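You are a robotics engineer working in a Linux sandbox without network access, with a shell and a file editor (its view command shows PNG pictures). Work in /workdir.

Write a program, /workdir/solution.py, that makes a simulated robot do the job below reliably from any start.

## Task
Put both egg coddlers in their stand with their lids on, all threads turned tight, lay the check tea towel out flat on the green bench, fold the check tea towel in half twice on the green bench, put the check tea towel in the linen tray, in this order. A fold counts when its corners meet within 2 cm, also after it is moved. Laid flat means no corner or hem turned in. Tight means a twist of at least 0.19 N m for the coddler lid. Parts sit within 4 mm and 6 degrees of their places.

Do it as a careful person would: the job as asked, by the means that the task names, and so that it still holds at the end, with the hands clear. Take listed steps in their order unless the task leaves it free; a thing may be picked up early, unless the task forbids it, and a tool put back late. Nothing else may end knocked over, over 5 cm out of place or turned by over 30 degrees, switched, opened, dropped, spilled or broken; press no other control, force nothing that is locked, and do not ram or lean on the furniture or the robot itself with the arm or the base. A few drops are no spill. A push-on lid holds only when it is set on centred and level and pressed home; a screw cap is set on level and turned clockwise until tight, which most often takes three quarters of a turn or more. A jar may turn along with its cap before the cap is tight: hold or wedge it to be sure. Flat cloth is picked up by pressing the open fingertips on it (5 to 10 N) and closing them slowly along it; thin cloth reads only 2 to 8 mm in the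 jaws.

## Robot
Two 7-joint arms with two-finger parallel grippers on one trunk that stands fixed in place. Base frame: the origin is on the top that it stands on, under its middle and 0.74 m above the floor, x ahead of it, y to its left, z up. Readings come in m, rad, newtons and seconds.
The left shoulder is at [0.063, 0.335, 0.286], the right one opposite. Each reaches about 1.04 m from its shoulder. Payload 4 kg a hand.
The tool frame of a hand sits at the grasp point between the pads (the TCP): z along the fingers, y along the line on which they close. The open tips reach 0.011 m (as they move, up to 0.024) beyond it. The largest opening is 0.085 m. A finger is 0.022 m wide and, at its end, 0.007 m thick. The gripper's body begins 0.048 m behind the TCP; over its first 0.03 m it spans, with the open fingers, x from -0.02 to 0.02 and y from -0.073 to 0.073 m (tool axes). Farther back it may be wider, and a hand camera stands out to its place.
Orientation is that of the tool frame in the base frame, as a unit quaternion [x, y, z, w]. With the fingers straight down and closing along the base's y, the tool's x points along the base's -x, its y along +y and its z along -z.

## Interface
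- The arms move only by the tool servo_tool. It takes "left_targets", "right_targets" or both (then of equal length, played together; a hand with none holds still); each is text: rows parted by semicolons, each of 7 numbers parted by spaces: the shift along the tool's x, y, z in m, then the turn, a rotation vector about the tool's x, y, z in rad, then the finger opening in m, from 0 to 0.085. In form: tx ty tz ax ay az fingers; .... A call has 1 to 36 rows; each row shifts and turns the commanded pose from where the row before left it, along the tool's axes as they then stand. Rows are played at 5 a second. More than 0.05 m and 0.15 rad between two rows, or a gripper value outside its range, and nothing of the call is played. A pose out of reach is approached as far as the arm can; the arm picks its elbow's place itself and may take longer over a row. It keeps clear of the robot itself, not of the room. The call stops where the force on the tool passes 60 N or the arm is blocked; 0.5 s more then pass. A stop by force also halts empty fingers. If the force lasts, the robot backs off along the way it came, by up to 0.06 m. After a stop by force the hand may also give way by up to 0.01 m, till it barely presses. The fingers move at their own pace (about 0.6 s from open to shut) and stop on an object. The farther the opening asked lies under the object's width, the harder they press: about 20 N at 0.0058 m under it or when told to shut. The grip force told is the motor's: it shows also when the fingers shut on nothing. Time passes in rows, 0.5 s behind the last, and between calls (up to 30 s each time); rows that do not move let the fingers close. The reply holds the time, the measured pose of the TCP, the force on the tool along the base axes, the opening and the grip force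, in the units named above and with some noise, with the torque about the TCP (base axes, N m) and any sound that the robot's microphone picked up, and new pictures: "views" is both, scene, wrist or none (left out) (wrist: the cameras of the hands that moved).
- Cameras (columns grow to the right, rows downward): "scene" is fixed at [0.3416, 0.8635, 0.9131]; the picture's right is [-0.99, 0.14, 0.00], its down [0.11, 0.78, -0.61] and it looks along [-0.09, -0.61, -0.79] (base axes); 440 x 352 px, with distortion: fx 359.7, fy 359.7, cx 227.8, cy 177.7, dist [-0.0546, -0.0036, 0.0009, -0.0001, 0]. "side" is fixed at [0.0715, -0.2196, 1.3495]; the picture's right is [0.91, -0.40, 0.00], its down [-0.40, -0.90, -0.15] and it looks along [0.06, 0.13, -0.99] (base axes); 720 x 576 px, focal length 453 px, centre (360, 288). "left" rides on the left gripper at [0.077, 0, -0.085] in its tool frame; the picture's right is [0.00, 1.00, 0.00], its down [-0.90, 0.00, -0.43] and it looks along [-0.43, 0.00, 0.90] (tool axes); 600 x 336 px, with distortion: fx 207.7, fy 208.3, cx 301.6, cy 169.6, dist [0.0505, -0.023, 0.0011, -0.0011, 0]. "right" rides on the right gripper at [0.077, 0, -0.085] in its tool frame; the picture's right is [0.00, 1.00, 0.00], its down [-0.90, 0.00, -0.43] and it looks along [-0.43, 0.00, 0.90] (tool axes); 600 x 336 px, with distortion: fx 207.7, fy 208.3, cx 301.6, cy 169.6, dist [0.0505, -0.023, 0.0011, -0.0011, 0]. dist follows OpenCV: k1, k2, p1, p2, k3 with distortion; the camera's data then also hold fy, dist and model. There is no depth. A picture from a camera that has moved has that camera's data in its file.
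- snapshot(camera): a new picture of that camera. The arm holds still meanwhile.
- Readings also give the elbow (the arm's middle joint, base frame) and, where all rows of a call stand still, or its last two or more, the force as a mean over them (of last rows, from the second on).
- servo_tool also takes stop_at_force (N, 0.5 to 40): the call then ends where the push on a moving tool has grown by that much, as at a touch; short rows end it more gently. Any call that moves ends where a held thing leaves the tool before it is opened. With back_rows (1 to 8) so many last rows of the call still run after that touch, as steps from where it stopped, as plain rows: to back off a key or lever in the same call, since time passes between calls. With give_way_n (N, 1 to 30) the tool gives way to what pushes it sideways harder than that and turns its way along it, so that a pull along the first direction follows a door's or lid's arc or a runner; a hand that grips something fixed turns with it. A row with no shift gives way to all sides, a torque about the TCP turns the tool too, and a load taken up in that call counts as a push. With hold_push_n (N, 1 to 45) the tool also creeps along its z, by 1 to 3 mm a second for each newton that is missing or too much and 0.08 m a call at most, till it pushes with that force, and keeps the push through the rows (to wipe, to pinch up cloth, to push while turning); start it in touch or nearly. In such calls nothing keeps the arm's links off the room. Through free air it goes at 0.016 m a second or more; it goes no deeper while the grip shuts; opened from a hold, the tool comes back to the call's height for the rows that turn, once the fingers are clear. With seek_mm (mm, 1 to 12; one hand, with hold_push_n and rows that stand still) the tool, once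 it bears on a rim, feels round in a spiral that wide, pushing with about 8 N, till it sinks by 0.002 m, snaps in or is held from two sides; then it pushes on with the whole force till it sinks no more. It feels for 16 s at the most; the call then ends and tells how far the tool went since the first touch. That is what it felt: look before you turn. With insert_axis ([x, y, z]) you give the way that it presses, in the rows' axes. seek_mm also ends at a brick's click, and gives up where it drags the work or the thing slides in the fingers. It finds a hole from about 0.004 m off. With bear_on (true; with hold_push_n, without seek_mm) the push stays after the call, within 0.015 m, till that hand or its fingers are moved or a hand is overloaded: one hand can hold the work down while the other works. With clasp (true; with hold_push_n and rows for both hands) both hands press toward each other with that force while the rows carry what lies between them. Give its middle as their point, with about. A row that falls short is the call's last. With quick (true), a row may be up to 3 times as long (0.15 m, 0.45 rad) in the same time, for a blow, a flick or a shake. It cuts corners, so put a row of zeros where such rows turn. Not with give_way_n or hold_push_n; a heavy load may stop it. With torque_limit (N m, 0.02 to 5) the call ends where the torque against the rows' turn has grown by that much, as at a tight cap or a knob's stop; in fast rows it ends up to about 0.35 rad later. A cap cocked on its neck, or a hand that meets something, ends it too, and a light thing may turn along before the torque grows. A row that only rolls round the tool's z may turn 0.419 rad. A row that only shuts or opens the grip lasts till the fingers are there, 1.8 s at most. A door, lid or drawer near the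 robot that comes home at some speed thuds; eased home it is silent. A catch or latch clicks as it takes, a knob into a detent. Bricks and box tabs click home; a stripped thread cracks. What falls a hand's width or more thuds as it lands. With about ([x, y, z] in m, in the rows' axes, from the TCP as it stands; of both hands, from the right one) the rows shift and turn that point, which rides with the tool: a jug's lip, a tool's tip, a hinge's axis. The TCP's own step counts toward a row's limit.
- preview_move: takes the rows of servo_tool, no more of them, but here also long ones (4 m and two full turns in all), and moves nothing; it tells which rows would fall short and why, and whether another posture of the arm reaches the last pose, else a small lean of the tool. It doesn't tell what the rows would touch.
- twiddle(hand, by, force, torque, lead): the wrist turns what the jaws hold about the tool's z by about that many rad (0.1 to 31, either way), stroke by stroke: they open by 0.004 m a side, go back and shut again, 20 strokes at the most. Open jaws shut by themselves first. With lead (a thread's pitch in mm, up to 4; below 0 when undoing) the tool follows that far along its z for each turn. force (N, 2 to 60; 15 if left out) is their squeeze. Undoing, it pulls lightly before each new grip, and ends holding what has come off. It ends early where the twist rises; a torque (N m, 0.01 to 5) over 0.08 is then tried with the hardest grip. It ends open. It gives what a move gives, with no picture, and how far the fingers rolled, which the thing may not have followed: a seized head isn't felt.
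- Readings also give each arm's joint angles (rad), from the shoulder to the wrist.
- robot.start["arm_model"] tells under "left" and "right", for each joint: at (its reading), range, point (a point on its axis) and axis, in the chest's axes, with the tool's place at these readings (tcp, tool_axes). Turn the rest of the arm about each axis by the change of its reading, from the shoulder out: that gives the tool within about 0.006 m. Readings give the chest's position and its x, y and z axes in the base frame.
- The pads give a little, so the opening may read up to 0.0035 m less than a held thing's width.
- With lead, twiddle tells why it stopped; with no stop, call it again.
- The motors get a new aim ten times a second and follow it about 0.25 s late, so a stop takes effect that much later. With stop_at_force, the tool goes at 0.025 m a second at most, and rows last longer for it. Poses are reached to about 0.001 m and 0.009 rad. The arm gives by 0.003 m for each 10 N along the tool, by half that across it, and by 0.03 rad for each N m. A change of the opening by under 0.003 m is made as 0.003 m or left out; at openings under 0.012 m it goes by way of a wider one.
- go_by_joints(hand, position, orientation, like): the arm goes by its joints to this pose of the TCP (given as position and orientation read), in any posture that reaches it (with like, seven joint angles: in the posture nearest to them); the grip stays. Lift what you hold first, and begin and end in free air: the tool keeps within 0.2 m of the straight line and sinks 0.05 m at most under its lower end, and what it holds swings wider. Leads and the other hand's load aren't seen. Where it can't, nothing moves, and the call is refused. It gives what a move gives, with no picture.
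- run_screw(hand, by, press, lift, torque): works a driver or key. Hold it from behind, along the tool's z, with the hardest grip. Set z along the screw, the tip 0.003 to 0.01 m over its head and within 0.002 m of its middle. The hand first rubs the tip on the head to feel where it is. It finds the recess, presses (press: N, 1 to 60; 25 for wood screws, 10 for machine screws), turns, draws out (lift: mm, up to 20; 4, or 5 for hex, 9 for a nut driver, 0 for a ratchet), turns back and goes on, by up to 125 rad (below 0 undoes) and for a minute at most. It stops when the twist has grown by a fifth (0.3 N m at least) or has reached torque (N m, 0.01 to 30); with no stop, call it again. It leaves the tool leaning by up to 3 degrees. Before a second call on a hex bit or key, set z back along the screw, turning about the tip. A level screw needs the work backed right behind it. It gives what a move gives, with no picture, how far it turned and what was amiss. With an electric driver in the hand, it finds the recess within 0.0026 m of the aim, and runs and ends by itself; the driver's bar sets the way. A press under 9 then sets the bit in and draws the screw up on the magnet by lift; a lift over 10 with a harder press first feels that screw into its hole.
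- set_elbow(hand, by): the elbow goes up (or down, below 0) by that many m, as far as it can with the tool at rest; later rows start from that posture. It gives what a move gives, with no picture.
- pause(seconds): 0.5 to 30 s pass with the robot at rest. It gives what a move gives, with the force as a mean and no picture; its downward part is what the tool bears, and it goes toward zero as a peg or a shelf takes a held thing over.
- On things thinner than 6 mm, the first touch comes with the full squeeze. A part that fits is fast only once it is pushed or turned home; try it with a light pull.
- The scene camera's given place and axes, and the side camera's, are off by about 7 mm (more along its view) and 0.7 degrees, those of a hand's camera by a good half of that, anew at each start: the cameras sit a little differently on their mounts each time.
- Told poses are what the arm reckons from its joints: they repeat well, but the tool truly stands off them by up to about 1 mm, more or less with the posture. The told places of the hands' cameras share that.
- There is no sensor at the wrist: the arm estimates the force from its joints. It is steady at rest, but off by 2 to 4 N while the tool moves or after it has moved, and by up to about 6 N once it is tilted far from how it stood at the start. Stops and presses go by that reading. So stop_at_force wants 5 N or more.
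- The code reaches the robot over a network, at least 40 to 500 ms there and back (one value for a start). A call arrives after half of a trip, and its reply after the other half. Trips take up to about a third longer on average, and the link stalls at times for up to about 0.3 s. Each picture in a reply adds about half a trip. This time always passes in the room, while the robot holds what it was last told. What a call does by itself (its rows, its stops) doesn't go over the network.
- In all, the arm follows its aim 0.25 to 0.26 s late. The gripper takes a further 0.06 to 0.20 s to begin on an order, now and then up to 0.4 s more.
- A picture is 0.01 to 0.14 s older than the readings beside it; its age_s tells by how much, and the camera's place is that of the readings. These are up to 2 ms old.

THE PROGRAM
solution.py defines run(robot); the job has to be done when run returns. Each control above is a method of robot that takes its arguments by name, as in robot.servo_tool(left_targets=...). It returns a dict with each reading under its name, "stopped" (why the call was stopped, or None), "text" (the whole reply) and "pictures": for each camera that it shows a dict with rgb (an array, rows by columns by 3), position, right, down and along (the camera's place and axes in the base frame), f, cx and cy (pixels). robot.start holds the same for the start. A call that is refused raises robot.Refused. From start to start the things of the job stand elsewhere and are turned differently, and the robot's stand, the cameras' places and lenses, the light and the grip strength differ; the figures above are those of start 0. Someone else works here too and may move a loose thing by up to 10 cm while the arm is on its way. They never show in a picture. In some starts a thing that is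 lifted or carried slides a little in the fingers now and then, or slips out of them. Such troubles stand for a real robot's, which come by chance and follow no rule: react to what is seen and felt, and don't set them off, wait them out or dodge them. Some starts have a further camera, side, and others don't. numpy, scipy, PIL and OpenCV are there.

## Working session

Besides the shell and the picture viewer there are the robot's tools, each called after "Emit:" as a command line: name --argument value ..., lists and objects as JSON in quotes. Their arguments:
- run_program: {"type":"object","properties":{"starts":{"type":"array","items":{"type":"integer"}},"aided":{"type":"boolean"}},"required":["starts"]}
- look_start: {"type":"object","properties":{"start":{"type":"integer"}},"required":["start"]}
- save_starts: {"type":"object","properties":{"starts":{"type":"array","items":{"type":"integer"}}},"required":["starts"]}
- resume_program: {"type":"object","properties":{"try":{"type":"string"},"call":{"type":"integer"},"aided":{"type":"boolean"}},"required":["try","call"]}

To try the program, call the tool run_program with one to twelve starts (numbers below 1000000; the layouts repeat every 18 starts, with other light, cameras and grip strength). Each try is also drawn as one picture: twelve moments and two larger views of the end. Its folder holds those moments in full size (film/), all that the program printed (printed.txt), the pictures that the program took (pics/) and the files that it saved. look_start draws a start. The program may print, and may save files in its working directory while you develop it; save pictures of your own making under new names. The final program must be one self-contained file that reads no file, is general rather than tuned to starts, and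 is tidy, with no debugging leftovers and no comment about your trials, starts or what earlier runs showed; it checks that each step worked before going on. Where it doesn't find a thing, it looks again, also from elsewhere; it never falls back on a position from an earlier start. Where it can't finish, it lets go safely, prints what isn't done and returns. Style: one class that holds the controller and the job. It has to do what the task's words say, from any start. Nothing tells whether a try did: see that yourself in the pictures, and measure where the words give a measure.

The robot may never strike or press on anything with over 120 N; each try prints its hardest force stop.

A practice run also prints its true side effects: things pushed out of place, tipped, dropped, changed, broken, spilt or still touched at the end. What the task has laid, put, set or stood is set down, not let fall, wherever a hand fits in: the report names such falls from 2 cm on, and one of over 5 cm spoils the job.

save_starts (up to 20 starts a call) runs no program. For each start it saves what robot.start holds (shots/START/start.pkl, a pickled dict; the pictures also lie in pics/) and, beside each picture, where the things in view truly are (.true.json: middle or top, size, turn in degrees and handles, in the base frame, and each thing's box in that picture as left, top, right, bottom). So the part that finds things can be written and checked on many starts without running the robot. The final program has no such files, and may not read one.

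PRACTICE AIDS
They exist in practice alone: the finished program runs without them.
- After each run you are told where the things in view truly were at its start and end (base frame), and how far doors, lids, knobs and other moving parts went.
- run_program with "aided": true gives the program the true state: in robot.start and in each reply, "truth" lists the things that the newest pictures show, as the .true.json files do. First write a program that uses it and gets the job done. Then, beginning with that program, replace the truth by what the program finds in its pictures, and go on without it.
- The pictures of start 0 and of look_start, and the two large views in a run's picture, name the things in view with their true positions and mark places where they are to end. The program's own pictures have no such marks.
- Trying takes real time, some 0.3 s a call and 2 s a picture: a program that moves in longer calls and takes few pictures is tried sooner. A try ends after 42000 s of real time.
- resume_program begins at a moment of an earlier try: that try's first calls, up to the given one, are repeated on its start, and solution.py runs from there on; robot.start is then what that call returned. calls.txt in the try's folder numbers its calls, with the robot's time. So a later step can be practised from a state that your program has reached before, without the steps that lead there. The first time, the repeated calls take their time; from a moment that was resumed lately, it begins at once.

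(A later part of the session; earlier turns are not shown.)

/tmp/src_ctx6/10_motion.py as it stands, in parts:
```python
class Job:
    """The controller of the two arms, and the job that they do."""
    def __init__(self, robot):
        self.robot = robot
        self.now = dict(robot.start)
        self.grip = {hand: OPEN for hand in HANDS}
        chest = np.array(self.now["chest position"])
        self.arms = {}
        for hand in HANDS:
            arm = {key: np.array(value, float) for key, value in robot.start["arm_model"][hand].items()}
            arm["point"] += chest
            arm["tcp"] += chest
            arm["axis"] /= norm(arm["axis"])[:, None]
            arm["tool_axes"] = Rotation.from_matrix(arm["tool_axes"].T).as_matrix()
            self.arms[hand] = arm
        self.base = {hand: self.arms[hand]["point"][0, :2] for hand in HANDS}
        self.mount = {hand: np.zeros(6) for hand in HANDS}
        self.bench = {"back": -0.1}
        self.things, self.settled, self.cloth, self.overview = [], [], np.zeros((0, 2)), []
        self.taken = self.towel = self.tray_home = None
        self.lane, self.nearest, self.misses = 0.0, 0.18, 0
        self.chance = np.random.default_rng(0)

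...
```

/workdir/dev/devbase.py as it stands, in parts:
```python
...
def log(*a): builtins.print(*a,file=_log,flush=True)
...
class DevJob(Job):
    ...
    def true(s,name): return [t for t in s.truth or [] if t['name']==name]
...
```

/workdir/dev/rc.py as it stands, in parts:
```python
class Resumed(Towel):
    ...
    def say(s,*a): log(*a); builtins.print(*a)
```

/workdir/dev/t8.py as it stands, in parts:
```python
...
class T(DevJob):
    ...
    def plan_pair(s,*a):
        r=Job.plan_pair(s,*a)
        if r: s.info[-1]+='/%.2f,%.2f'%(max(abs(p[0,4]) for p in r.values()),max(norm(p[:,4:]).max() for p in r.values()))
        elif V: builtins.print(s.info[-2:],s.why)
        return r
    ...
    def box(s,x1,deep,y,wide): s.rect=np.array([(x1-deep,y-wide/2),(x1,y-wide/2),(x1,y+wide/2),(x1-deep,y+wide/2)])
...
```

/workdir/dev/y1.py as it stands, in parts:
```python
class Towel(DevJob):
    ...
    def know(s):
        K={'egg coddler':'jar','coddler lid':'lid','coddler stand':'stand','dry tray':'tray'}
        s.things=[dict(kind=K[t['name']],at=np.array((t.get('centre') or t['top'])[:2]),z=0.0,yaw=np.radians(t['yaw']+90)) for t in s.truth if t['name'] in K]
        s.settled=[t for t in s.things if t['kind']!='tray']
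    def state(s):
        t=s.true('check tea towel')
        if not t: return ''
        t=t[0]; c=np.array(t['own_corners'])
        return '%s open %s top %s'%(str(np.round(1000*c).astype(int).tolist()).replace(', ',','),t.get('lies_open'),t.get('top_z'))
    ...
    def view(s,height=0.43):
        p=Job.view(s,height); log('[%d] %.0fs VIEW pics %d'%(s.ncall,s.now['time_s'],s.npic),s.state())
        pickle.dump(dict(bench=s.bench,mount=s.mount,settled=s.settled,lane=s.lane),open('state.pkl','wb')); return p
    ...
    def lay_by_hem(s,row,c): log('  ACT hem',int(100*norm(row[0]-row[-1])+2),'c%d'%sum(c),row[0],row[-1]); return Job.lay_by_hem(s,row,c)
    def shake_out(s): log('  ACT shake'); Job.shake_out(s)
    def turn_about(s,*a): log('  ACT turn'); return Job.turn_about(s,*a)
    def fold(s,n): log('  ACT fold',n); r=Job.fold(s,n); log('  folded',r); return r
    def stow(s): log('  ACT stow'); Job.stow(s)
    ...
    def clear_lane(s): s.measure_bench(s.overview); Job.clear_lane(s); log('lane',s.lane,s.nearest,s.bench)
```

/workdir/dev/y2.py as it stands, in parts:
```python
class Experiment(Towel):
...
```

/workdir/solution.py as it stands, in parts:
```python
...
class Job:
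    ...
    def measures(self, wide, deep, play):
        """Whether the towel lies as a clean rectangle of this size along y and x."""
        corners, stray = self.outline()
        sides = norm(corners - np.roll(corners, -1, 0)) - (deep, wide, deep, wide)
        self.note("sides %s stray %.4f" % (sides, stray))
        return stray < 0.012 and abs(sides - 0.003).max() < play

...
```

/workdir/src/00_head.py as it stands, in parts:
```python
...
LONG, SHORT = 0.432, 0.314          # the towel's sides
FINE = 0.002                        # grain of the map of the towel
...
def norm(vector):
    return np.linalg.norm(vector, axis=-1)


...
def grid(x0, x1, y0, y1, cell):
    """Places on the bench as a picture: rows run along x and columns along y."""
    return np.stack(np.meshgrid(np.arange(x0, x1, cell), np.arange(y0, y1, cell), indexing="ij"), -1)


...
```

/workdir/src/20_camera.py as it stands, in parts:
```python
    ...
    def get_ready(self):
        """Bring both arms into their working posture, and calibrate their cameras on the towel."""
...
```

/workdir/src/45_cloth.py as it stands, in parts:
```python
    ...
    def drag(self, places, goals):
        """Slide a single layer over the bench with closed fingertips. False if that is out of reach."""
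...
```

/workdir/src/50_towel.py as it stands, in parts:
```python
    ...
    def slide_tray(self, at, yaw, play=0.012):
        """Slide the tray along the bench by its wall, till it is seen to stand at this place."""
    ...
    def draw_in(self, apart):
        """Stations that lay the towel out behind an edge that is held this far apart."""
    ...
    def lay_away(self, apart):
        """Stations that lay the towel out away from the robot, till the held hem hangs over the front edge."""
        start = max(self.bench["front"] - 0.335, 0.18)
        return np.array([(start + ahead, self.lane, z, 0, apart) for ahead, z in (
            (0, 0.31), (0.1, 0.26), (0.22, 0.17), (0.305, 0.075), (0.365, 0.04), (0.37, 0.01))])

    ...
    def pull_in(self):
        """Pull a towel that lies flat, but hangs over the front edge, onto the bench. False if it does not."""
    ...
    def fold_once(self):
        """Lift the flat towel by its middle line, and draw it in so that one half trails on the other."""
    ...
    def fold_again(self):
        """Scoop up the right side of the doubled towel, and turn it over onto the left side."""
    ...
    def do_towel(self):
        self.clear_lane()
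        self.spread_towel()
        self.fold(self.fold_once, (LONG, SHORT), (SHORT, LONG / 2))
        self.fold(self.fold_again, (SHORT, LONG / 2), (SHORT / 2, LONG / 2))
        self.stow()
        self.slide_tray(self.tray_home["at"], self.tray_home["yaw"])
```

```bash
cd /workdir && cat src/30_coddlers.py; for f in build.sh dev/devbase.py dev/y1.py dev/y2.py dev/t8.py dev/rc.py dev/mk.py dev/z1.py dev/fake.py; do echo "#### $f"; cat $f; done
```

```text
    # ------------------------------------------------------------------ the coddlers

    @staticmethod
    def cylinders(thing):
        """Upright cylinders that cover a thing."""
        at, kind = thing["at"], thing["kind"]
        if kind == "stand":
            return [(*(at + side * WELL * heading(thing["yaw"])), 0.038, 0.02) for side in (-1, 0, 1)]
        if kind == "tray":
            along, across = heading(thing["yaw"]), heading(thing["yaw"] + np.pi / 2)
            return [(*(at + a * along + b * across), 0.05, 0.03)
                    for a in np.linspace(-0.095, 0.095, 5) for b in np.linspace(-0.065, 0.065, 4)]
        z = thing["z"]
        return [(*at, radius, z + top) for radius, top in BULK[kind]]

    @staticmethod
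    def grips(kind, at, z, tilt):
        """Poses all round in which the pads meet a jar's belly or a lid's knob."""
        yaw = np.linspace(-np.pi, np.pi, 24, endpoint=False)
        width, tips = GRIPS[kind]
        pad = tip_reach(width) - 0.009
        height = z + tips + 0.009 * np.cos(tilt) + 0.011 * abs(np.sin(tilt))
        poses = stance(at, height, yaw, tilt)
        poses[:, :3] -= pad * tool_axes(poses)[..., 2]
        return poses

    def plan_carry(self, thing, to, z, onto=()):
        """The route to a grip on a thing that also lets the hand set it down at to, on height z."""
        kind, skip = thing["kind"], (thing, *onto)
        for tilt in (0, -0.3, 0.35, -0.45, 0.5, -0.6, 0.65, 0.8):
            takes, puts = self.grips(kind, thing["at"], thing["z"], tilt), self.grips(kind, to, z, tilt)
            there = self.routes("left", self.pose("left"), takes, 0.17)
            room = self.slack("left", there, GRIPS[kind][0] + 0.028, (thing,))
            room -= 0.002 * abs(there[:, -1, 3] - there[:, 0, 3]) * (room > 0.02)
            for best in np.argsort(-room)[:4]:
                if room[best] > 0.004:
                    angles = self.follow("left", there[best:best + 1])[0][0, -1]
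                    onward = self.routes("left", there[best, -1], puts, 0.17)
                    if self.slack("left", onward, GRIPS[kind][0] + 0.012, skip, angles).max() > 0.004:
                        return there[best]
        return None

    def take(self, thing, plan, centred=False):
        """Grip a thing after a look at it from close above. plan() gives the route to the grip."""
        width = GRIPS[thing["kind"]][0]
        path, expected = self.planned("left", plan), thing["at"]
        if path is None:
            raise RuntimeError(f"no grip on the {thing['kind']} is in reach")
        grip = path[-1].copy()
        self.go("left", np.vstack([path[:-5], raised(grip, 0.07)]), grip=OPEN)
        self.locate(dict(thing) if centred else thing, self.look("left"))
        grip[:2] += thing["at"] - expected
        self.go("left", raised(grip, 0.035), grip=width + 0.026)
        if self.move("left", grip, step=0.015, stop_at_force=14):
            raise RuntimeError(f"the hand met something beside the {thing['kind']}")
        self.shut_on(thing)
        self.taken = thing, grip

    def holds(self, thing):
        return abs(self.gap("left") - GRIPS[thing["kind"]][0]) < 0.004

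    def shut_on(self, thing):
        for _ in range(3):
            self.fingers("left", 0)
            if self.holds(thing):
                return
            self.note("gap off")
        raise RuntimeError(f"the grip on the {thing['kind']} failed")

    def bear(self, way, **options):
        """Move with a thing in the hand, which has to stay there."""
        stopped = self.move("left", way, **options)
        if not self.holds(self.taken[0]):
            raise RuntimeError(f"the {self.taken[0]['kind']} slipped out of the fingers")
        return stopped

    def low_route(self, puts, onto, short, extra):
        """A path to one of these poses on which the held thing keeps just clear of what is under it."""
        thing, here = self.taken[0], self.pose("left")
        stops = puts - stance(short * heading(puts[:, 3]))
        arcs = self.routes("left", here, stops, 0)[:, 2:-5]
        bulge = np.sin(np.linspace(0, np.pi, arcs.shape[1]))[:, None] * (arcs[..., :2] - self.base["left"])
        arcs = np.vstack([arcs + size * stance(bulge) for size in (0, -0.2, 0.2, 0.4)])
        ends = np.tile(puts, (4, 1))
        ends[:, 3] = arcs[:, -1, 3]
        paths = np.concatenate([arcs, blend(arcs[:, -1], ends, 3)], 1)
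        ground = np.array([c for one in self.things if one is not thing for c in self.cylinders(one)]
                          + [(*place, 0.01, 0.06) for place in self.cloth[::5]])
        middles = paths[..., :2] + 0.017 * tool_axes(paths)[..., :2, 2]
        under = np.where(norm(middles[..., None, :] - ground[:, :2]) < ground[:, 2] + 0.04, ground[:, 3] + 0.013, 0.008)
        ramps = norm(middles[:, None] - middles[:, :, None])
        foot = (under.max(-1)[:, None] - np.maximum(ramps - 0.015, 0)).max(-1) + extra
        paths[..., 2] = foot + self.grips(thing["kind"], (0, 0), 0, here[4])[0, 2]
        paths = np.concatenate([paths, blend(paths[:, -1], ends, 3)], 1)
        room = self.slack("left", paths, GRIPS[thing["kind"]][0] + 0.014, (thing, onto))
        room = np.minimum(room, self.inside_bench(paths).min(1))
        effort = foot.mean(1) + 0.002 * abs(paths[:, -1, 3] - paths[:, 0, 3])
        best = np.argmax(np.where(room > 0, np.minimum(room, 0.02) - effort, -1))
        return paths[best] if room[best] > 0 else None

    def carry(self, place, z, onto=None):
        """Bring the held thing above place(), on top of onto. Returns the pose that sets it down."""
        thing, expected = self.taken[0], place()
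        puts = self.grips(thing["kind"], expected, z, self.pose("left")[4])
        options = ((short, extra) for extra in (0, 0.03, 0.07) for short in ((0.06, 0) if onto else (0,)))
        path = next((path for path in (self.low_route(puts, onto, *option) for option in options)
                     if path is not None), None)
        if path is None:
            raise RuntimeError(f"there is no way to carry the {thing['kind']}")
        self.bear(path[:-6], step=0.02)
        shift = np.zeros(6)
        if onto:
            here = self.pose("left")
            level = self.grips(thing["kind"], (0, 0), 0, here[4])[0, 2]
            self.locate(onto, self.look("left"), dict(thing, at=here[:2], z=here[2] - level))
            shift[:2] = place() - expected
        self.bear(path[-6:-3] + shift, step=0.02)
        return path[-1] + shift

    def set_down(self, pose):
        """Lower the held thing till it stands at this pose. Where it meets a rim, feel round for the way in."""
        along, across = heading(pose[3]), heading(pose[3] + np.pi / 2)
        for ahead, aside in FEEL:
            there = pose + stance(ahead * along + aside * across)
            self.bear([at_height(self.pose("left"), pose[2] + 0.018), raised(there, 0.018)], step=0.02)
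            self.bear(raised(there, -0.012), step=0.004, stop_at_force=6)
            if self.pose("left")[2] - pose[2] > 0.003:
                self.note("rim %.4f" % (self.pose("left")[2] - pose[2]))
                self.roll("left", [0] * 5, 0, hold_push_n=9)
            high = self.pose("left")[2] - pose[2]
            self.note("set down %.4f" % high)
            if high < -0.009:
                break
            if high < 0.003:
                return
        raise RuntimeError(f"the {self.taken[0]['kind']} does not go into its place")

    def let_go(self):
        self.fingers("left", min(self.gap("left") + 0.014, OPEN))
        self.taken = None
        self.move("left", raised(self.pose("left"), 0.06))

    def screwing_room(self, thing, at):
        """Room for the upright hand to turn either way on a coddler at this place."""
        middle = self.grips("coddler", at, 0, 0)[0]
        middle[3] = bearing(at - self.base["left"])
        sweeps = blend(middle, middle + stance((0, 0), 0, (SWEEP / 2, -SWEEP / 2)), 12)
        return self.slack("left", sweeps, 0.05, (thing,), self.elbow_up("left", middle)).min()

    def work_place(self, jar):
        """Where a lid can be screwed on this jar: where it stands, or else the nearest free place."""
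        places = np.vstack([jar["at"], grid(0.0, 0.6, -0.1, 0.8, 0.02).reshape(-1, 2)])
        others = np.array([c for thing in self.things if thing is not jar for c in self.cylinders(thing)])
        free = np.min([(norm(places[:, None] - others[:, :2]) - others[:, 2]).min(1), self.inside_bench(places),
                       norm(places[:, None] - self.cloth).min(1), norm(places - self.base["left"]) - 0.23], axis=0)
        free[0] += 0.03
        fit = (free > 0.07) & (norm(places - self.base["left"]) < 0.55)
        for place in sorted(places[fit], key=lambda place: norm(place - jar["at"]))[:20]:
            if self.screwing_room(jar, place) > 0.005:
                return place
        raise RuntimeError("there is no free place to screw a lid on")

    def make_room_to_screw(self, jar):
        place = self.work_place(jar)
        if norm(place - jar["at"]) > 0:
            self.take(jar, lambda: self.plan_carry(jar, place, 0))
            self.set_down(self.carry(lambda: place, 0))
            jar.update(at=place, z=0.0)
            self.let_go()

    def put_lid_on(self, jar, lid):
        """Set a lid on the jar's collar. The two count as one coddler from then on."""
        self.take(lid, lambda: self.plan_carry(lid, jar["at"], LID_RESTS, (jar,)))
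        self.set_down(self.carry(lambda: jar["at"], LID_RESTS, jar))
        self.things = [thing for thing in self.things if thing is not lid]
        jar["kind"] = "coddler"
        self.let_go()

    def regrip(self, coddler, turns):
        """Let go of the knob and grip it again after each of these turns. Crossed grips centre it."""
        grip = self.grips("coddler", self.pose("left")[:2], 0.004, 0)[0]
        for turn in turns:
            grip[3] = self.pose("left")[3]
            self.fingers("left", 0.05)
            self.move("left", grip)
            steps = int(abs(turn) / 0.38) + 1
            self.roll("left", [-turn / steps] * steps, 0.05)
            self.shut_on(coddler)
        coddler["at"] = self.pose("left")[:2]

    def screw_stroke(self, sweep, push):
        """Turn the lid under a push that keeps the jar from turning. Returns the hand's last height."""
        self.roll("left", [0] * 5, 0, hold_push_n=push)
        stopped = self.roll("left", [0.3] * round(sweep / 0.3), 0, hold_push_n=push)
        self.note("turned")
        height = self.pose("left")[2]
        self.roll("left", [0] * 4, 0, hold_push_n=4)
        return np.nan if stopped else height

    def screw_lid(self, coddler):
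        """Turn the lid till it is down on its seat and a further stroke takes it no deeper."""
        def plan():
            pose = self.grips("coddler", coddler["at"], 0.006, 0)[0]
            pose[3] = outward + SWEEP / 2 - np.pi / 2
            return self.pick_route("left", pose[None], 0.16, 0.05, (coddler,))

        outward = bearing(coddler["at"] - self.base["left"])
        self.take(coddler, plan, centred=True)
        self.taken = None
        self.regrip(coddler, [np.pi / 2])
        self.screw_stroke(SWEEP, 20)
        heights = [1.0]
        for sweep in [SWEEP] + [SWEEP / 2] * 6:
            back = sweep - SWEEP / 2 - wrap(self.pose("left")[3] - outward)
            self.regrip(coddler, [back - np.pi / 2, np.pi / 2])
            heights.append(self.screw_stroke(sweep, 43))
            if heights[-1] < SEATED and np.nanmin(heights[:-1]) - heights[-1] < 0.0004:
                self.regrip(coddler, [np.pi / 2, np.pi / 2])
                self.note("centred")
                self.let_go()
                return
        raise RuntimeError("a lid does not go tight")

    def put_in_stand(self, coddler):
        stand = self.find("stand")[0]
        free = [index for index, well in enumerate(self.wells())
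                if all(norm(one["at"] - well) > 0.02 for one in self.find("coddler"))]
        index = min(free, key=lambda index: norm(self.wells()[index] - self.base["left"]))
        self.take(coddler, lambda: self.plan_carry(coddler, self.wells()[index], WELL_FLOOR), centred=True)
        self.set_down(self.carry(lambda: self.wells()[index], WELL_FLOOR, stand))
        coddler.update(at=self.wells()[index], z=WELL_FLOOR)
        self.settled = [stand] + [one for one in self.find("coddler") if one["z"] > 0]
        self.let_go()

    def coddler_step(self):
        """Do the next thing that the coddlers need. Returns False if there is nothing left to do."""
        loose = [one for one in self.find("coddler") if one["z"] == 0]
        if loose:
            self.make_room_to_screw(loose[0])
            self.screw_lid(loose[0])
            self.put_in_stand(loose[0])
        elif self.find("jar"):
            jar = max(self.find("jar"), key=lambda thing: norm(thing["at"] - self.base["left"]))
            self.make_room_to_screw(jar)
            self.put_lid_on(jar, min(self.find("lid"), key=lambda thing: norm(thing["at"] - jar["at"])))
        else:
            return False
        return True

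    def put_back(self):
        """After a mishap: set what is in the hand back where it came from, and get clear."""
        if self.taken and self.holds(self.taken[0]):
            here, grip = self.pose("left"), self.taken[1]
            if norm(here[:2] - grip[:2]) > 0.01:
                path = self.low_route(grip[None], None, 0, 0)
                self.move("left", self.routes("left", here, grip, 0.2)[:-1] if path is None else path[:-1], step=0.02)
            self.move("left", raised(grip, -0.012), step=0.004, stop_at_force=6)
        self.taken = None
        self.fingers("left", min(self.gap("left") + 0.014, OPEN))
        here = self.pose("left")
        self.move("left", at_height(here, max(here[2], 0.17)))

    def do_coddlers(self):
        for _ in range(10):
            try:
                self.survey()
                while self.coddler_step():
                    pass
                return
            except RuntimeError as trouble:
                print(f"Trying again: {trouble}.")
                self.put_back()
        raise RuntimeError("the coddlers keep going wrong")

#### build.sh
#!/bin/bash
# build.sh [dev files...] : concatenates src/*.py (and dev overrides) into solution.py
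cd /workdir; cat src/*.py "$@" > solution.py
#### dev/devbase.py

# ======================= DEV =======================
import builtins, pickle, traceback
np.set_printoptions(precision=4, suppress=True, linewidth=200)
_log=open('log.txt','w')
def log(*a): builtins.print(*a,file=_log,flush=True)
def print(*a): log('PRINT',*a); builtins.print(*[str(x)[:90] for x in a])
class DevJob(Job):
    def __init__(s,robot):
        s.truth=robot.start.get('truth'); s.npic=0; s.ncall=0
        Job.__init__(s,robot)
        s.layout=None
    def call(s,control,**a):
        r=Job.call(s,control,**a); s.ncall+=1
        if r.get('truth'):
< truncated lines 295-313 >
... things:
            n={'jar':'egg coddler','coddler':'egg coddler','lid':'coddler lid','stand':'coddler stand','tray':'dry tray'}[t['kind']]
            c=[np.array((u.get('centre') or u['top'])[:2]) for u in s.true(n)]
            if c: out.append('%s %s (%.2f)'%(t['kind'],np.round(1000*min((t['at']-x for x in c),key=norm),1),t.get('score',0)))
        return ' '.join(out)
    def locate(s,thing,picture,*a):
        try: Job.locate(s,thing,picture,*a)
        finally: log('  [%d] locate pic %d'%(s.ncall,s.npic),s.errors([dict(thing,score=s.fit(dict(thing),[picture]))]))
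    def sort_out(s,pictures):
        Job.sort_out(s,pictures); log('[%d] survey'%s.ncall,s.bench,s.errors(s.things))
    def calibrate(s,pictures):
        Job.calibrate(s,pictures); log('calibrated',len(pictures),s.mount[pictures[0]['hand']]*1000)
    def main(s): pass
def run(robot):
    job=Experiment(robot)
    try: job.main()
    except Exception: log(traceback.format_exc()); builtins.print('FAILED',traceback.format_exc()[-200:])
#### dev/y1.py
class Towel(DevJob):
    LIMIT=99
    def know(s):
        K={'egg coddler':'jar','coddler lid':'lid','coddler stand':'stand','dry tray':'tray'}
        s.things=[dict(kind=K[t['name']],at=np.array((t.get('centre') or t['top'])[:2]),z=0.0,yaw=np.radians(t['yaw']+90)) for t in s.truth if t['name'] in K]
        s.settled=[t for t in s.things if t['kind']!='tray']
    def state(s):
        t=s.true('check tea towel')
        if not t: return ''
        t=t[0]; c=np.array(t['own_corners'])
        return '%s open %s top %s'%(str(np.round(1000*c).astype(int).tolist()).replace(', ',','),t.get('lies_open'),t.get('top_z'))
    def scene(s,tag):
        r=s.call('snapshot',camera='scene'); s.nsc=getattr(s,'nsc',0)+1
        cv2.imwrite('sc%02d_%s.png'%(s.nsc,tag),r['pictures']['scene']['rgb'][:,:,::-1])
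    def note(s,tag,hand='left'):
        if not s.towel: return DevJob.note(s,tag,hand)
        if tag[:4] in('room','side'): return log('  ',tag)
        log('[%d] %.0fs'%(s.ncall,s.now['time_s']),tag,*['%s %.4f F%s'%(s.pose(h).round(3),s.gap(h),np.round(s.now[h+'_wrist_force'])) for h in HANDS])
    def view(s,height=0.43):
        p=Job.view(s,height); log('[%d] %.0fs VIEW pics %d'%(s.ncall,s.now['time_s'],s.npic),s.state())
        pickle.dump(dict(bench=s.bench,mount=s.mount,settled=s.settled,lane=s.lane),open('state.pkl','wb')); return p
    def hems(s):
        h=Job.hems(s); log('   hems',[(int(100*norm(r[0]-r[-1])+2),int(c[0]),int(c[1])) for r,c in h])
        s.rounds=getattr(s,'rounds',0)+1
        if s.rounds>s.LIMIT: raise SystemError('limit')
        return h
    def lay_by_hem(s,row,c): log('  ACT hem',int(100*norm(row[0]-row[-1])+2),'c%d'%sum(c),row[0],row[-1]); return Job.lay_by_hem(s,row,c)
    def shake_out(s): log('  ACT shake'); Job.shake_out(s)
    def turn_about(s,*a): log('  ACT turn'); return Job.turn_about(s,*a)
    def fold(s,n): log('  ACT fold',n); r=Job.fold(s,n); log('  folded',r); return r
    def stow(s): log('  ACT stow'); Job.stow(s)
    def lay(s,p): s.note('hang'); s.scene('hang'); return Job.lay(s,p)
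    def unwind(s,h,p): log('   unwind',h); Job.unwind(s,h,p)
    def see_tray(s):
        t=Job.see_tray(s); u=s.true('dry tray'); log('   tray',t['at'],np.degrees(wrap(2*t['yaw'])/2).round(1),s.errors([t]),u and (u[0]['yaw']+180)%180-90); return t
    def clear_lane(s): s.measure_bench(s.overview); Job.clear_lane(s); log('lane',s.lane,s.nearest,s.bench)
#### dev/y2.py
class Experiment(Towel):
    LIMIT=9
    final=False
    def draw_out(s,*a):
        s.final=True; r=Job.draw_out(s,*a); s.final=False; return r
    def release(s):
        if s.variant and s.final and s.pinching() and s.apart()>0.36:
            sh=np.clip(np.arange(-3,8)/6,0,1); log('   iron')
            s.play({h:s.pose(h)+stance(np.outer(sh,(-0.0165,0))) for h in HANDS},dict.fromkeys(HANDS,0.035*sh),hold_push_n=9); s.note('ironed')
            s.play(s.paced({h:raised(s.pose(h),0.09) for h in HANDS},0.02))
        else: Job.release(s)
    def main(s):
        s.variant=int(s.now['left_position'][0]*1e4)%2==0; log('iron' if s.variant else 'plain')
        s.know(); s.get_ready(); s.do_towel()
#### dev/t8.py
"""offline feasibility of the towel stage with ideal states"""
exec(open('/workdir/dev/fake.py').read())
KIND={'egg coddler':'jar','coddler lid':'lid','coddler stand':'stand','dry tray':'tray'}
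class T(DevJob):
    expect=0.004
    def note(s,tag,*a):
        if tag.startswith('room'): 
            R=list(map(float,tag[6:tag.index(']')].split())); k=np.argmax(R); w=min([(float(x[1][k].split()[1].split('[')[0]),x[0][0]+':'+x[1][k].split()[0]) for x in WHY[-4:]])
            s.info.append('%.0f'%(1000*R[k])+('('+w[1]+')')*(R[k]<0.004)); s.why=WHY[-4:]
    def look(s,*a): return dict(seen=np.zeros((9,9),np.float32))
    def hide(s,*a): pass
    def map_towel(s,*a): pass
    def search(s,*a): return [dict(s.tray,score=1)]
    def plan_slide(s,tray,at,turn):
        r=Job.plan_slide(s,tray,at,turn)
        if r: s.tray=dict(tray,at=at,yaw=tray['yaw']+turn); s.info.append('tray(%.2f,%.2f t%.2f)'%(*at,r[1][0,4]))
        return r
    def fly_both(s,*a):
        r=Job.fly_both(s,*a)
        if not r:
            s.info.append('X')
            if V: builtins.print(s.info[-4:],[(h,w[:3]) for h,w in WHY[-2:]])
        return r
    def unwind(s,h,p): s.info.append('U'); Job.unwind(s,h,p)
    def outline(s): return s.rect,0
    def dots(s): return np.zeros((0,2))
    def extent(s,p,d,most=0): return np.full(p.shape[:-1],0.018)
    def plan_pair(s,*a):
        r=Job.plan_pair(s,*a)
        if r: s.info[-1]+='/%.2f,%.2f'%(max(abs(p[0,4]) for p in r.values()),max(norm(p[:,4:]).max() for p in r.values()))
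        elif V: builtins.print(s.info[-2:],s.why)
        return r
    def lay(s,st): s.last={0:st}; Job.lay(s,st)
    def box(s,x1,deep,y,wide): s.rect=np.array([(x1-deep,y-wide/2),(x1,y-wide/2),(x1,y+wide/2),(x1-deep,y+wide/2)])
    def main(s):
        b=s.true('green bench')[0]['top']; s.bench=dict(back=b[0]-.34,front=b[0]+.34,right=b[1]-.59,left=b[1]+.59); F=s.bench['front']
        th={KIND[t['name']]:dict(kind=KIND[t['name']],at=np.array((t.get('centre') or t['top'])[:2]),z=0.0,yaw=np.radians(t['yaw']+90)) for t in s.truth if t['name'] in KIND}
        s.tray=th['tray']; s.things=[th['stand']]
        s.settled=[th['stand']]+[dict(kind='coddler',at=w,z=WELL_FLOOR,yaw=0) for w in s.wells()]; s.things=s.settled+[s.tray]
        for h in HANDS[::-1]: Job.unwind(s,h,s.rest(h))
        s.clear_lane(); s.info.append('lane %.3f near %.2f'%(s.lane,s.nearest))
        P=grid(0,F,-.7,.7,FINE); c=np.array(s.true('check tea towel')[0]['centre'][:2]); s.towel=dict(origin=P[0,0],cloth=np.float32(norm(P-c)<0.11))
        s.info.append('| shake'); s.shake_out(); s.view()
        def hem(tag,a,b,n):
            s.info.append('| '+tag); r=s.lay_by_hem(np.linspace(a,b,12*n-11),(True,True)); s.view()
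            if not r: s.info.append('NO')
        L=s.lane; M=s.toward(0,SHORT); x0=s.nearest-0.01
        hem('far',(F-.02,L-.2),(F-.02,L+.2),9)
        hem('near',(F-.335,L+.2),(F-.335,L-.2),9)
        n=min(9,int((F-.01-x0)/CHECK)+1)
        hem('rside%d'%n,(x0,M-.156),(x0+CHECK*(n-1),M-.156),n)
        hem('lside',(x0+CHECK*(n-1),M+.156),(x0,M+.156),n)
        s.box(F-.02,SHORT,L,LONG); s.info.append('| f1'); s.fold(1); y=np.mean([p[-1,1] for p in s.last.values()])
        s.box(F-.04,LONG/2,y,SHORT); s.info.append('| f2'); s.fold(2); y=np.mean([p[-1,1] for p in s.last.values()])
        s.box(F-.04,SHORT/2,y,LONG/2); s.info.append('| stow'); s.stow(); s.slide_tray(s.tray_home['at'],s.tray_home['yaw'])
V='-v' in sys.argv; args=[a for a in sys.argv[1:] if a!='-v']
for n in (map(int,args) if args else range(18)):
    r=Fake(n); j=r.job=T(r); j.info=[]; t0=time.time()
    try: j.main(); res='ok'
    except RuntimeError as e:
        res=str(e)
        if V: builtins.print(WHY[-2:])
    builtins.print(n,res,'sim %.0f cpu %.0f'%(r.t,time.time()-t0),' '.join(j.info).replace('/0.00,0.00',''),flush=True)
#### dev/rc.py
class Resumed(Towel):
    """base for resumed experiments; the start is told by the stand's place"""
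    def __init__(s,robot):
        robot.start.setdefault('arm_model',MODEL); robot.start.setdefault('chest position',CHEST)
        DevJob.__init__(s,robot)
        for h in HANDS: s.grip[h]=0.0 if s.gap(h)<0.012 else min(round(s.gap(h),3),OPEN)
        s.call('snapshot',camera='scene'); s.know(); at=s.find('stand')[0]['at']
        s.number=min(STATES,key=lambda n:min(norm(np.array(t['at'])-at) for t in STATES[n]['settled'] if t['kind']=='stand')); st=STATES[s.number]
        s.bench=st['bench']; s.lane=st['lane']; s.mount={h:np.array(m) for h,m in st['mount'].items()}; s.towel={'x':1}
        s.tray_home=dict(s.find('tray')[0]) if s.find('tray') else None
        log('start',s.number,s.state())
    def corners(s): return np.array(s.true('check tea towel')[0]['own_corners'])
    def scene(s,tag): Towel.scene(s,tag); log('   scene',tag,s.state())
    def tips(s,place,z,yaw,tilt=0,roll=0):
        p=np.array([place[0],place[1],z,yaw,tilt,roll],float); p[:3]-=TIP*tool_axes(p)[:,2]; return p
    def say(s,*a): log(*a); builtins.print(*a)
#### dev/mk.py
"""mk.py RUN_start... : writes dev/states.py with the state of these tries, for resumed experiments"""
import pickle,sys,numpy as np
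out={}
for d in sys.argv[1:]:
    st=pickle.load(open(f'/workdir/runs/{d}/state.pkl','rb')); n=int(d.split('start')[1])
    f=lambda v: v.tolist() if hasattr(v,'tolist') else {k:f(x) for k,x in v.items()} if isinstance(v,dict) else [f(x) for x in v] if isinstance(v,list) else v
    out[n]=f(st)
open('/workdir/dev/states.py','w').write('STATES=%r\n'%out)
#### dev/z1.py
class Experiment(Resumed):
    def touch(s,hand,place,yaw):
        s.go(hand,s.tips(place,0.03,yaw),grip=0.0); s.move(hand,s.tips(place,0.005,yaw)); out=[]
        for f in (6,13,28):
            s.roll(hand,[0]*6,0.0,hold_push_n=f); out.append((round(1000*s.pose(hand)[2],2),round(s.now[hand+'_wrist_force'][2],1)))
        s.move(hand,s.tips(place,0.03,yaw)); log('touch',place,out)
    def plow(s,edges,inward,yaws,w,m,h,push=13):
        def at(hand,gap,z):
            sg=np.sign(leftward(heading(yaws[hand]))@inward)
            return s.tips(edges[hand]+inward*(w-m-gap/2),z,yaws[hand],0,sg*min(h/(gap+0.007),0.2))
        s.travel_both({k:at(k,w,0.055) for k in HANDS},w)
        s.together({k:at(k,w,h/2+0.001) for k in HANDS},0.025)
        s.play({k:np.tile(s.pose(k),(5,1)) for k in HANDS},hold_push_n=push); s.note('pressed'); log('   M',*[s.now[k+'_moment'] for k in HANDS])
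        gaps=w*(1-np.clip(np.arange(-1,12)/9,0,1))
        s.play({k:at_height(np.array([at(k,g,0) for g in gaps]),s.pose(k)[2]) for k in HANDS},dict.fromkeys(HANDS,gaps),hold_push_n=push); s.note('plowed')
    def main(s):
        c=s.corners(); far=c[:,0].mean(); near=far-0.208; y0=c[:,1].min()+0.001; y1=c[:,1].max()
        s.move('right',s.tips((0.42,-0.2),0.1,0)); s.touch('right',(0.42,-0.19),0); s.touch('right',(0.42,-0.1),0); s.move('right',s.tips((0.42,-0.14),0.2,0))
        edges={'right':np.array([far-0.02,y0]),'left':np.array([near+0.02,y0])}; yaws={'right':0,'left':-np.pi}
        w,m=0.042,0.014; bite=w-m
        s.plow(edges,np.array([0,1.]),yaws,w,m,0.003); s.scene('plowed')
        a=y0+bite; b=y1-bite
        def way(k,pts): return np.array([s.tips((edges[k][0],a+t*(b-a)),z,yaws[k],0,r*np.cos(yaws[k])) for t,z,r in pts])
        s.together({k:way(k,[(0.04,0.025,0.15),(0.2,0.065,0.1)]) for k in HANDS}); s.note('up'); s.scene('up')
        s.together({k:way(k,[(0.5,0.085,0),(0.8,0.055,-0.2),(0.97,0.025,-0.3),(1,0.013,-0.3)]) for k in HANDS}); s.note('over'); s.scene('over')
        s.release(); s.scene('released'); s.view(0.28); s.say(s.state())
#### dev/fake.py
"""Kinematic stand-in for the robot, to test planning offline."""
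import sys,pickle,json,os,time
sys.path.insert(0,'/workdir/dev')
from layouts import layout
os.makedirs('/tmp/fake',exist_ok=True); os.chdir('/tmp/fake')
exec(open('/workdir/solution.py').read())
class Fake:
    class Refused(Exception): pass
    def __init__(s,n):
        s.start=pickle.load(open(f'/workdir/shots/{n}/start.pkl','rb'))
        s.start['truth']=[dict(t,name=k) for k,v in layout(n).items() for t in v]
        s.job=None; s.t=0
    def state(s,h,q,gap):
        P,A,tcp,R=s.job.chain(h,q[None])
        return {h+'_position':tcp[0].tolist(),h+'_orientation':Rotation.from_matrix(R[0]).as_quat().tolist(),h+'_joint angles':q.tolist(),h+'_finger_gap':gap,'stopped':None,'time_s':s.t,h+'_wrist_force':[0,0,0],h+'_moment':[0,0,0]}
    def servo_tool(s,**kw):
        out={}
        for h in HANDS:
            if h+'_targets' not in kw: continue
            rows=np.array([r.split() for r in kw[h+'_targets'].split(';')],float); assert len(rows)<=36
            p=np.array(s.job.now[h+'_position']); R=Rotation.from_quat(s.job.now[h+'_orientation']); path=[]
            for r in rows:
                assert norm(r[:3])<=0.05 and (norm(r[3:6])<=0.15 or (norm(r[:5])<1e-6 and abs(r[5])<0.419)),r
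                p=p+R.apply(r[:3]); R=R*Rotation.from_rotvec(r[3:6]); a=R.as_matrix()
                path.append(np.r_[p,bearing(a[:,0]),np.arcsin(a[2,0]),np.arctan2(-a[2,1],-a[2,2])])
            q=s.job.follow(h,np.array(path)[None])[0][0,-1]
            g=rows[-1,6] or getattr(s.job,'expect',0.002)
            out.update(s.state(h,q,g))
        s.t+=len(rows)*0.2+0.8; out['time_s']=s.t
        return out
    def go_by_joints(s,hand,position,orientation,like):
        a=Rotation.from_quat(orientation).as_matrix(); yaw=np.arctan2(a[0,1],-a[1,1])
        p=np.r_[position,bearing(a[:,0]),np.arcsin(a[2,0]),np.arctan2(-a[2,1],-a[2,2])]; s.t+=9
        return s.state(hand,s.job.follow(hand,np.tile(p,(1,8,1)),np.array(like))[0][0,-1],s.job.gap(hand))
    def set_elbow(s,hand,by):
        q=np.array(s.job.now[hand+'_joint angles']); p=s.job.pose(hand); s.t+=3
        for _ in range(30):
            c=np.tile(q,(3,1)); c[:,2]+=[-0.1,0,0.1]; c=s.job.follow(hand,np.tile(p,(3,1,1)),c)[0][:,-1]
            q=c[np.argmax(s.job.chain(hand,c)[0][:,3,2])]
        return s.state(hand,q,s.job.gap(hand))
    def snapshot(s,camera): s.t+=0.5; return {'pictures':{camera:{}}}
import inspect,re,textwrap
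_src=open('/workdir/solution.py').read(); _a=_src.index('    def slack('); _b=_src.index('    def routes(')
NAMES=['joint','elbow','miss','fixed','own','wall','bench','things','other']; WHY=[]
def _why(hand,rooms,course):
    names=NAMES if len(rooms)==9 else NAMES[:7]+NAMES[8:]
    out=[]
    for i in range(rooms.shape[1]):
        k,t=np.unravel_index(np.argmin(rooms[:,i]),rooms[:,i].shape); out.append('%s@%d/%d %.3f'%(names[k],t,rooms.shape[2],rooms[k,i,t])+(str(course[i,t].round(1)) if k==0 else ''))
    WHY.append((hand,out))
exec(textwrap.dedent(_src[_a:_b]).replace('    return np.min(rooms, axis=(0, 2))','    _why(hand,rooms,course); return np.min(rooms, axis=(0, 2))')); Job.slack=slack
```

```bash
cd /workdir && sed -i 's/self.lane, self.nearest, self.misses = 0.0, 0.18, 0/self.lane, self.misses = 0.0, 0/' src/10_motion.py && sed -n 14,34p dev/devbase.py && python3 - <<'E'
p='/workdir/dev/t8.py'; s=open(p).read()
s=s.replace("def plan_pair(s,*a):\n        r=Job.plan_pair(s,*a)","def plan_pair(s,*a,**k):\n        r=Job.plan_pair(s,*a,**k)")
a=s.index("        s.clear_lane(); s.info"); b=s.index("for n in (map")
s=s[:a]+'''        s.clear_lane(); s.info.append('lane %.3f'%s.lane)
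        P=grid(0,F,-.7,.7,FINE); c=np.array(s.true('check tea towel')[0]['centre'][:2]); s.towel=dict(origin=P[0,0],cloth=np.float32(norm(P-c)<0.11))
        def hem(tag,a,b):
            s.info.append('| '+tag); r=s.lay_by_hem(np.linspace(a,b,int(norm(np.subtract(a,b))/.004)),(True,True)); s.view()
            if not r: s.info.append('NO')
        L=s.lane
        if not Q:
            s.info.append('| shake'); s.shake_out(); s.view()
            hem('near',(F-.335,L+.2),(F-.335,L-.2))
            st=s.draw_in(.27); M=st[-1,1]; x0=st[-1,0]-.03; s.info.append('M %.2f x0 %.2f'%(M,x0)); x1=min(F-.01,x0+.42)
            hem('rside',(x0,M-.156),(x1,M-.156))
            hem('lside',(x1,M+.156),(x0,M+.156))
            hem('far',(F-.02,L-.2),(F-.02,L+.2))
            s.box(F,.24,L,LONG); s.info.append('| pull %s'%s.pull_in()); s.view()
        s.box(F-.02,SHORT,L,LONG); s.info.append('| f1'); s.fold_once(); y=s.last[0][-1,1]; s.view(.28)
        s.box(F-.04,LONG/2,y,SHORT); s.info.append('| f2'); s.fold_again(); s.view(.28)
        s.box(F-.04,LONG/2,y+SHORT/4,SHORT/2); s.info.append('| stow'); s.stow(); s.slide_tray(s.tray_home['at'],s.tray_home['yaw'])
V='-v' in sys.argv; Q='-q' in sys.argv; args=[a for a in sys.argv[1:] if a[0]!='-']
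'''+s[b:]
open(p,'w').write(s)
p='/workdir/dev/y1.py'; s=open(p).read()
s=s.replace("    def turn_about(s,*a): log('  ACT turn'); return Job.turn_about(s,*a)\n","    def drag(s,*a): log('  ACT drag'); return Job.drag(s,*a)\n    def lay_away(s,*a): log('  away'); return Job.lay_away(s,*a)\n")
s=s.replace("    def fold(s,n): log('  ACT fold',n); r=Job.fold(s,n); log('  folded',r); return r\n","    def fold_once(s): log('  ACT fold1'); Job.fold_once(s)\n    def fold_again(s): log('  ACT fold2'); Job.fold_again(s)\n")
s=s.replace("s.lane,s.nearest,s.bench","s.lane,s.bench")
open(p,'w').write(s)
open('/workdir/dev/y2.py','w').write('''class Experiment(Towel):
    LIMIT=9
    def main(s):
        s.know(); s.get_ready(); s.do_towel()
''')
E
./build.sh dev/devbase.py && (time python3 dev/t8.py 0 1 2 3 4 5 6 7 8 > /tmp/a.txt 2>&1 &  python3 dev/t8.py 9 10 11 12 13 14 15 16 17 > /tmp/b.txt 2>&1; wait); sleep 20; cat /tmp/a.txt /tmp/b.txt
```

```text
        r=Job.call(s,control,**a); s.ncall+=1
        if r.get('truth'):
            names={t['name'] for t in r['truth']}
            s.truth=r['truth']+[t for t in (s.truth or []) if t['name'] not in names]
        if r.get('stopped'): log('  [%d] stopped:'%s.ncall,r['stopped'][:110])
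        return r
    def true(s,name): return [t for t in s.truth or [] if t['name']==name]
    def look(s,hand,tag=''):
        p=Job.look(s,hand); s.npic+=1
        q={k:v for k,v in p.items() if k in('rgb','position','right','down','along','f','fy','cx','cy','dist','hand','gap','angles','gaps')}
        q['truth']=s.truth; q['tag']=tag; q['pose']=s.pose(hand); q['call']=s.ncall
        pickle.dump(q,open('look%03d.pkl'%s.npic,'wb')); return p
    def note(s,tag,hand='left'):
        r=s.now; p=s.pose(hand); extra=''
        if s.truth and s.true('egg coddler'):
            a,b=[min(s.true(n),key=lambda t:norm(np.array(t['centre'][:2])-p[:2])) for n in('egg coddler','coddler lid')]
            extra='jar %s %s lid %s tilt %s rel %d'%(a['centre'],a.get('tilt'),b['centre'],b.get('tilt'),(a['yaw']-b['yaw'])%360)
        log('[%d] %.0fs'%(s.ncall,r['time_s']),tag,p,'gap',r[hand+'_finger_gap'],r[hand+'_grip_force'],'F',r[hand+'_wrist_force'],'Mz',r[hand+'_moment'][2],extra)
    def errors(s,things):
        out=[]
        for t in things:
0 ok sim 355 cpu 10 lane 0.000 | shake 10/0.05,0.05 | near 6/0.05,0.05 M 0.00 x0 0.23 | rside 13 | lside 13 | far 24/0.00,0.11 | pull True | f1 24 | f2 24 | stow tray(0.43,-0.15 t0.00) 24 X U U tray(0.34,-0.41 t0.00)
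1 ok sim 378 cpu 12 tray(0.38,-0.49 t0.00) lane -0.105 | shake 9 | near 7/0.55,0.55 M -0.05 x0 0.15 | rside 8 | lside 8 | far 24/0.00,0.38 | pull True | f1 11 X U U | f2 24 | stow tray(0.38,-0.21 t0.00) 24 tray(0.28,-0.39 t0.00)
2 ok sim 360 cpu 12 tray(0.38,-0.38 t0.00) lane 0.000 | shake 14 | near 8/0.20,0.20 M 0.00 x0 0.15 | rside 8 | lside 8 | far 24/0.00,0.21 | pull True | f1 24 | f2 24 X U U | stow tray(0.38,-0.15 t0.00) 24 tray(0.29,-0.33 t0.00)
3 ok sim 382 cpu 13 tray(0.38,-0.50 t0.00) lane -0.120 | shake 7/0.05,0.05 | near 7/0.60,0.60 M -0.06 x0 0.15 | rside 9 | lside 9 | far 24/0.00,0.40 | pull True | f1 10 X U U | f2 24 | stow tray(0.38,-0.22 t0.00) 24 tray(0.34,-0.37 t0.00)
4 ok sim 394 cpu 11 tray(0.38,-0.49 t0.00) lane -0.105 | shake 10 | near 7/0.55,0.55 M -0.04 x0 0.15 | rside 8 | lside 8 | far 24/0.00,0.38 | pull True | f1 24 X U U | f2 24 | stow tray(0.38,-0.15 t0.00) 24 X U U tray(0.34,-0.41 t0.00)
5 ok sim 341 cpu 11 tray(0.42,-0.53 t0.00) lane -0.175 | shake 9/0.00,0.05 | near 8/0.35,0.35 M -0.13 x0 0.15 | rside -104(l:miss@6/9) -28(l:other@4/9) -0(l:other@0/9) NO | lside 24/0.05,0.22 | far 24/0.00,0.22 | pull True | f1 24 | f2 24 X U U | stow tray(0.43,-0.15 t0.00) 24 X U U tray(0.40,-0.30 t0.00)
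6 ok sim 367 cpu 11 tray(0.42,-0.52 t0.00) lane -0.140 | shake 9 | near 7/0.45,0.45 M -0.08 x0 0.15 | rside 7/0.40,0.55 | lside 24/0.05,0.25 | far 24/0.00,0.25 | pull True | f1 22 | f2 22 X U U | stow tray(0.43,-0.25 t0.00) 24 X U U tray(0.39,-0.39 t0.00)
7 ok sim 367 cpu 13 lane 0.000 | shake 11/0.05,0.05 | near 8/0.05,0.05 M 0.00 x0 0.15 | rside -101(l:miss@5/9) 10 | lside -101(r:miss@5/9) 10 | far 24/0.00,0.11 | pull True | f1 24 | f2 24 X U U | stow tray(0.43,-0.15 t0.00) 24 X U U tray(0.30,-0.43 t0.00)
8 ok sim 377 cpu 15 tray(0.42,-0.41 t0.00) lane -0.025 | shake 9/0.05,0.05 | near 6/0.10,0.10 M 0.00 x0 0.15 | rside -77(l:miss@5/9) 8 | lside -119(r:miss@5/9) 8 | far 24/0.00,0.14 | pull True | f1 24 | f2 24 X U U | stow tray(0.43,-0.15 t0.00) 24 X U U tray(0.31,-0.27 t0.00)
9 ok sim 377 cpu 11 tray(0.42,-0.40 t0.00) lane -0.015 | shake 14 | near 7/0.10,0.10 M 0.00 x0 0.15 | rside -88(l:miss@5/9) 7 | lside -111(r:miss@5/9) 7 | far 24/0.00,0.14 | pull True | f1 24 | f2 24 X U U | stow tray(0.43,-0.15 t0.00) 24 X U U tray(0.38,-0.29 t0.00)
10 ok sim 375 cpu 11 lane 0.000 | shake 14/0.05,0.05 | near 8/0.05,0.05 M 0.00 x0 0.25 | rside 18 X U U | lside 18 | far 24/0.00,0.11 | pull True | f1 24 | f2 24 | stow tray(0.43,-0.15 t0.00) 24 X U U tray(0.30,-0.41 t0.00)
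11 ok sim 374 cpu 11 tray(0.42,-0.38 t0.00) lane 0.000 | shake 14 | near 8/0.05,0.05 M 0.00 x0 0.15 | rside -101(l:miss@5/9) 10 | lside -101(r:miss@5/9) 10 | far 24/0.00,0.11 | pull True | f1 24 | f2 24 X U U | stow tray(0.43,-0.15 t0.00) 24 X U U tray(0.37,-0.27 t0.00)
12 ok sim 363 cpu 10 tray(0.38,-0.46 t0.00) lane -0.080 | shake 0(r:joint@0/9)/0.00,0.10 | near 6/0.45,0.45 M -0.02 x0 0.15 | rside 8 | lside 8 | far 24/0.00,0.36 | pull True | f1 20 | f2 24 | stow tray(0.38,-0.17 t0.00) 24 X U U tray(0.34,-0.34 t0.00)
13 ok sim 383 cpu 12 tray(0.42,-0.50 t0.00) lane -0.120 | shake 7/0.05,0.05 | near 5/0.40,0.40 M -0.06 x0 0.15 | rside 7/0.35,0.50 | lside -1(r:miss@5/9) 9/0.00,0.05 | far 24/0.00,0.25 | pull True | f1 24 | f2 22 X U U | stow tray(0.43,-0.23 t0.00) 24 X U U tray(0.35,-0.33 t0.00)
14 ok sim 364 cpu 16 tray(0.33,-0.32 t0.00) lane 0.035 | shake 7/0.35,0.35 | near 6/0.40,0.40 M 0.00 x0 0.15 | rside 8 | lside 8 | far 24/0.00,0.32 | pull True | f1 10 | f2 10 X U U | stow tray(0.33,-0.15 t0.00) 24 tray(0.24,-0.10 t0.00)
15 ok sim 383 cpu 14 tray(0.42,-0.45 t0.00) lane -0.065 | shake 10 | near 8/0.25,0.25 M -0.05 x0 0.15 | rside 9/0.35,0.46 | lside 4(r:miss@5/9)/0.00,0.21 | far 24/0.00,0.21 | pull True | f1 24 | f2 24 X U U | stow tray(0.43,-0.15 t0.00) 24 X U U tray(0.29,-0.41 t0.00)
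16 ok sim 348 cpu 16 tray(0.33,-0.32 t0.00) lane 0.035 | shake -0(l:other@0/9) -2(l:other@0/9) -2(l:other@0/9) 13 | near 6/0.40,0.40 M 0.00 x0 0.15 | rside 8 | lside 8 | far 24/0.00,0.32 | pull True | f1 10 | f2 10 | stow tray(0.33,-0.15 t0.00) 24 tray(0.29,-0.18 t0.00)
17 ok sim 338 cpu 13 tray(0.38,-0.56 t0.00) lane -0.210 | shake -3(r:joint@0/9) -3(r:joint@0/9) -5(l:other@28/29) 0(r:joint@0/9)/0.05,0.11 | near 7/0.40,0.40 M -0.16 x0 0.15 | rside -44(l:other@4/9) -31(l:other@0/9) NO | lside 9/0.05,0.20 | far 24/0.00,0.34 | pull True | f1 15 | f2 24 | stow tray(0.38,-0.15 t0.00) 24 X U U tray(0.30,-0.41 t0.00)
real	1m49.109s
user	1m29.254s
sys	0m1.621s
```

```bash
cd /workdir && cat dev/states.py | cut -c1-300; cat > dev/z3.py <<'E'
class Experiment(Resumed):
    def main(s):
        s.tray_home=None
        s.view(0.28); s.measures(SHORT,LONG/2,0.012)
        s.fold(s.fold_again,(SHORT,LONG/2),(SHORT/2,LONG/2)); s.say('fold2',s.state())
        s.stow(); s.say('stow',s.state())
        s.slide_tray(s.tray_home['at'],s.tray_home['yaw']); s.say('home',s.state())
E
./build.sh dev/devbase.py dev/y1.py dev/model.py dev/states.py dev/rc.py dev/z3.py && python3 -c "import ast;ast.parse(open('solution.py').read())"
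```

```text
STATES={26: {'bench': {'back': -0.10699999999999976, 'front': 0.5730000000000003, 'right': -0.5399999999999998, 'left': 0.6400000000000012}, 'mount': {'left': [0.002363543853528455, 0.0010781421853619537, -0.000203367391152632, 0.006895214390935202, 0.004915145240708749, -0.008586794425073693], 'rig
```

Emit:
resume_program --try "022_start26" --call 93 --aided true

```text
start 26: the program ran to its end; ended at 263 s after 15 calls; force stops 0; side effects: none; picture: runs/025_start26/film.png
truly, at the start (base frame, m): coddler stand middle [0.251, 0.275, 0.01], turned -127.0 degrees; egg coddler middle [0.326, 0.482, 0.029], turned 47.0 degrees; egg coddler middle [0.178, 0.399, 0.029], turned -104.0 degrees; coddler lid middle [0.496, 0.233, 0.018], turned -57.0 degrees; coddler lid middle [0.399, 0.378, 0.018], turned 52.0 degrees; check tea towel middle [0.371, 0.056, 0.017], its own corners [[0.386, 0.178, 0.003], [0.307, 0.142, 0.001], [0.237, 0.003, 0.003], [0.506, -0.045, 0.001]], 31% lying open; green bench top [0.235, 0.05, 0.0], turned 90.0 degrees; dry tray top [0.313, -0.266, 0.006], turned 75.0 degrees; linen tray middle [0.313, -0.266, 0.015], turned 75.0 degrees
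truly, at the end (base frame, m): coddler stand middle [0.251, 0.275, 0.01], turned -127.0 degrees; egg coddler middle [0.326, 0.482, 0.029], turned 47.0 degrees; egg coddler middle [0.178, 0.399, 0.029], turned -104.0 degrees; coddler lid middle [0.496, 0.233, 0.018], turned -57.0 degrees; coddler lid middle [0.399, 0.378, 0.018], turned 52.0 degrees; check tea towel middle [0.415, 0.091, 0.004], its own corners [[0.525, 0.151, 0.005], [0.512, 0.154, 0.001], [0.516, 0.154, 0.002], [0.523, 0.173, 0.001]], 27% lying open; green bench top [0.235, 0.05, 0.0], turned 90.0 degrees; dry tray top [0.423, -0.406, 0.006], turned 90.0 degrees; linen tray middle [0.423, -0.406, 0.015], turned 90.0 degrees
FAILED fold2',s.state())
    ~~~~~~^^^^^^^^^^^^^^^^^^^^^^^^^^^^^^^^^^^^^^^^^^^^^^
  File "solution.py", line 1537, in fold
    raise RuntimeError("a fold came out badly")
RuntimeError: a fold came out badly
```

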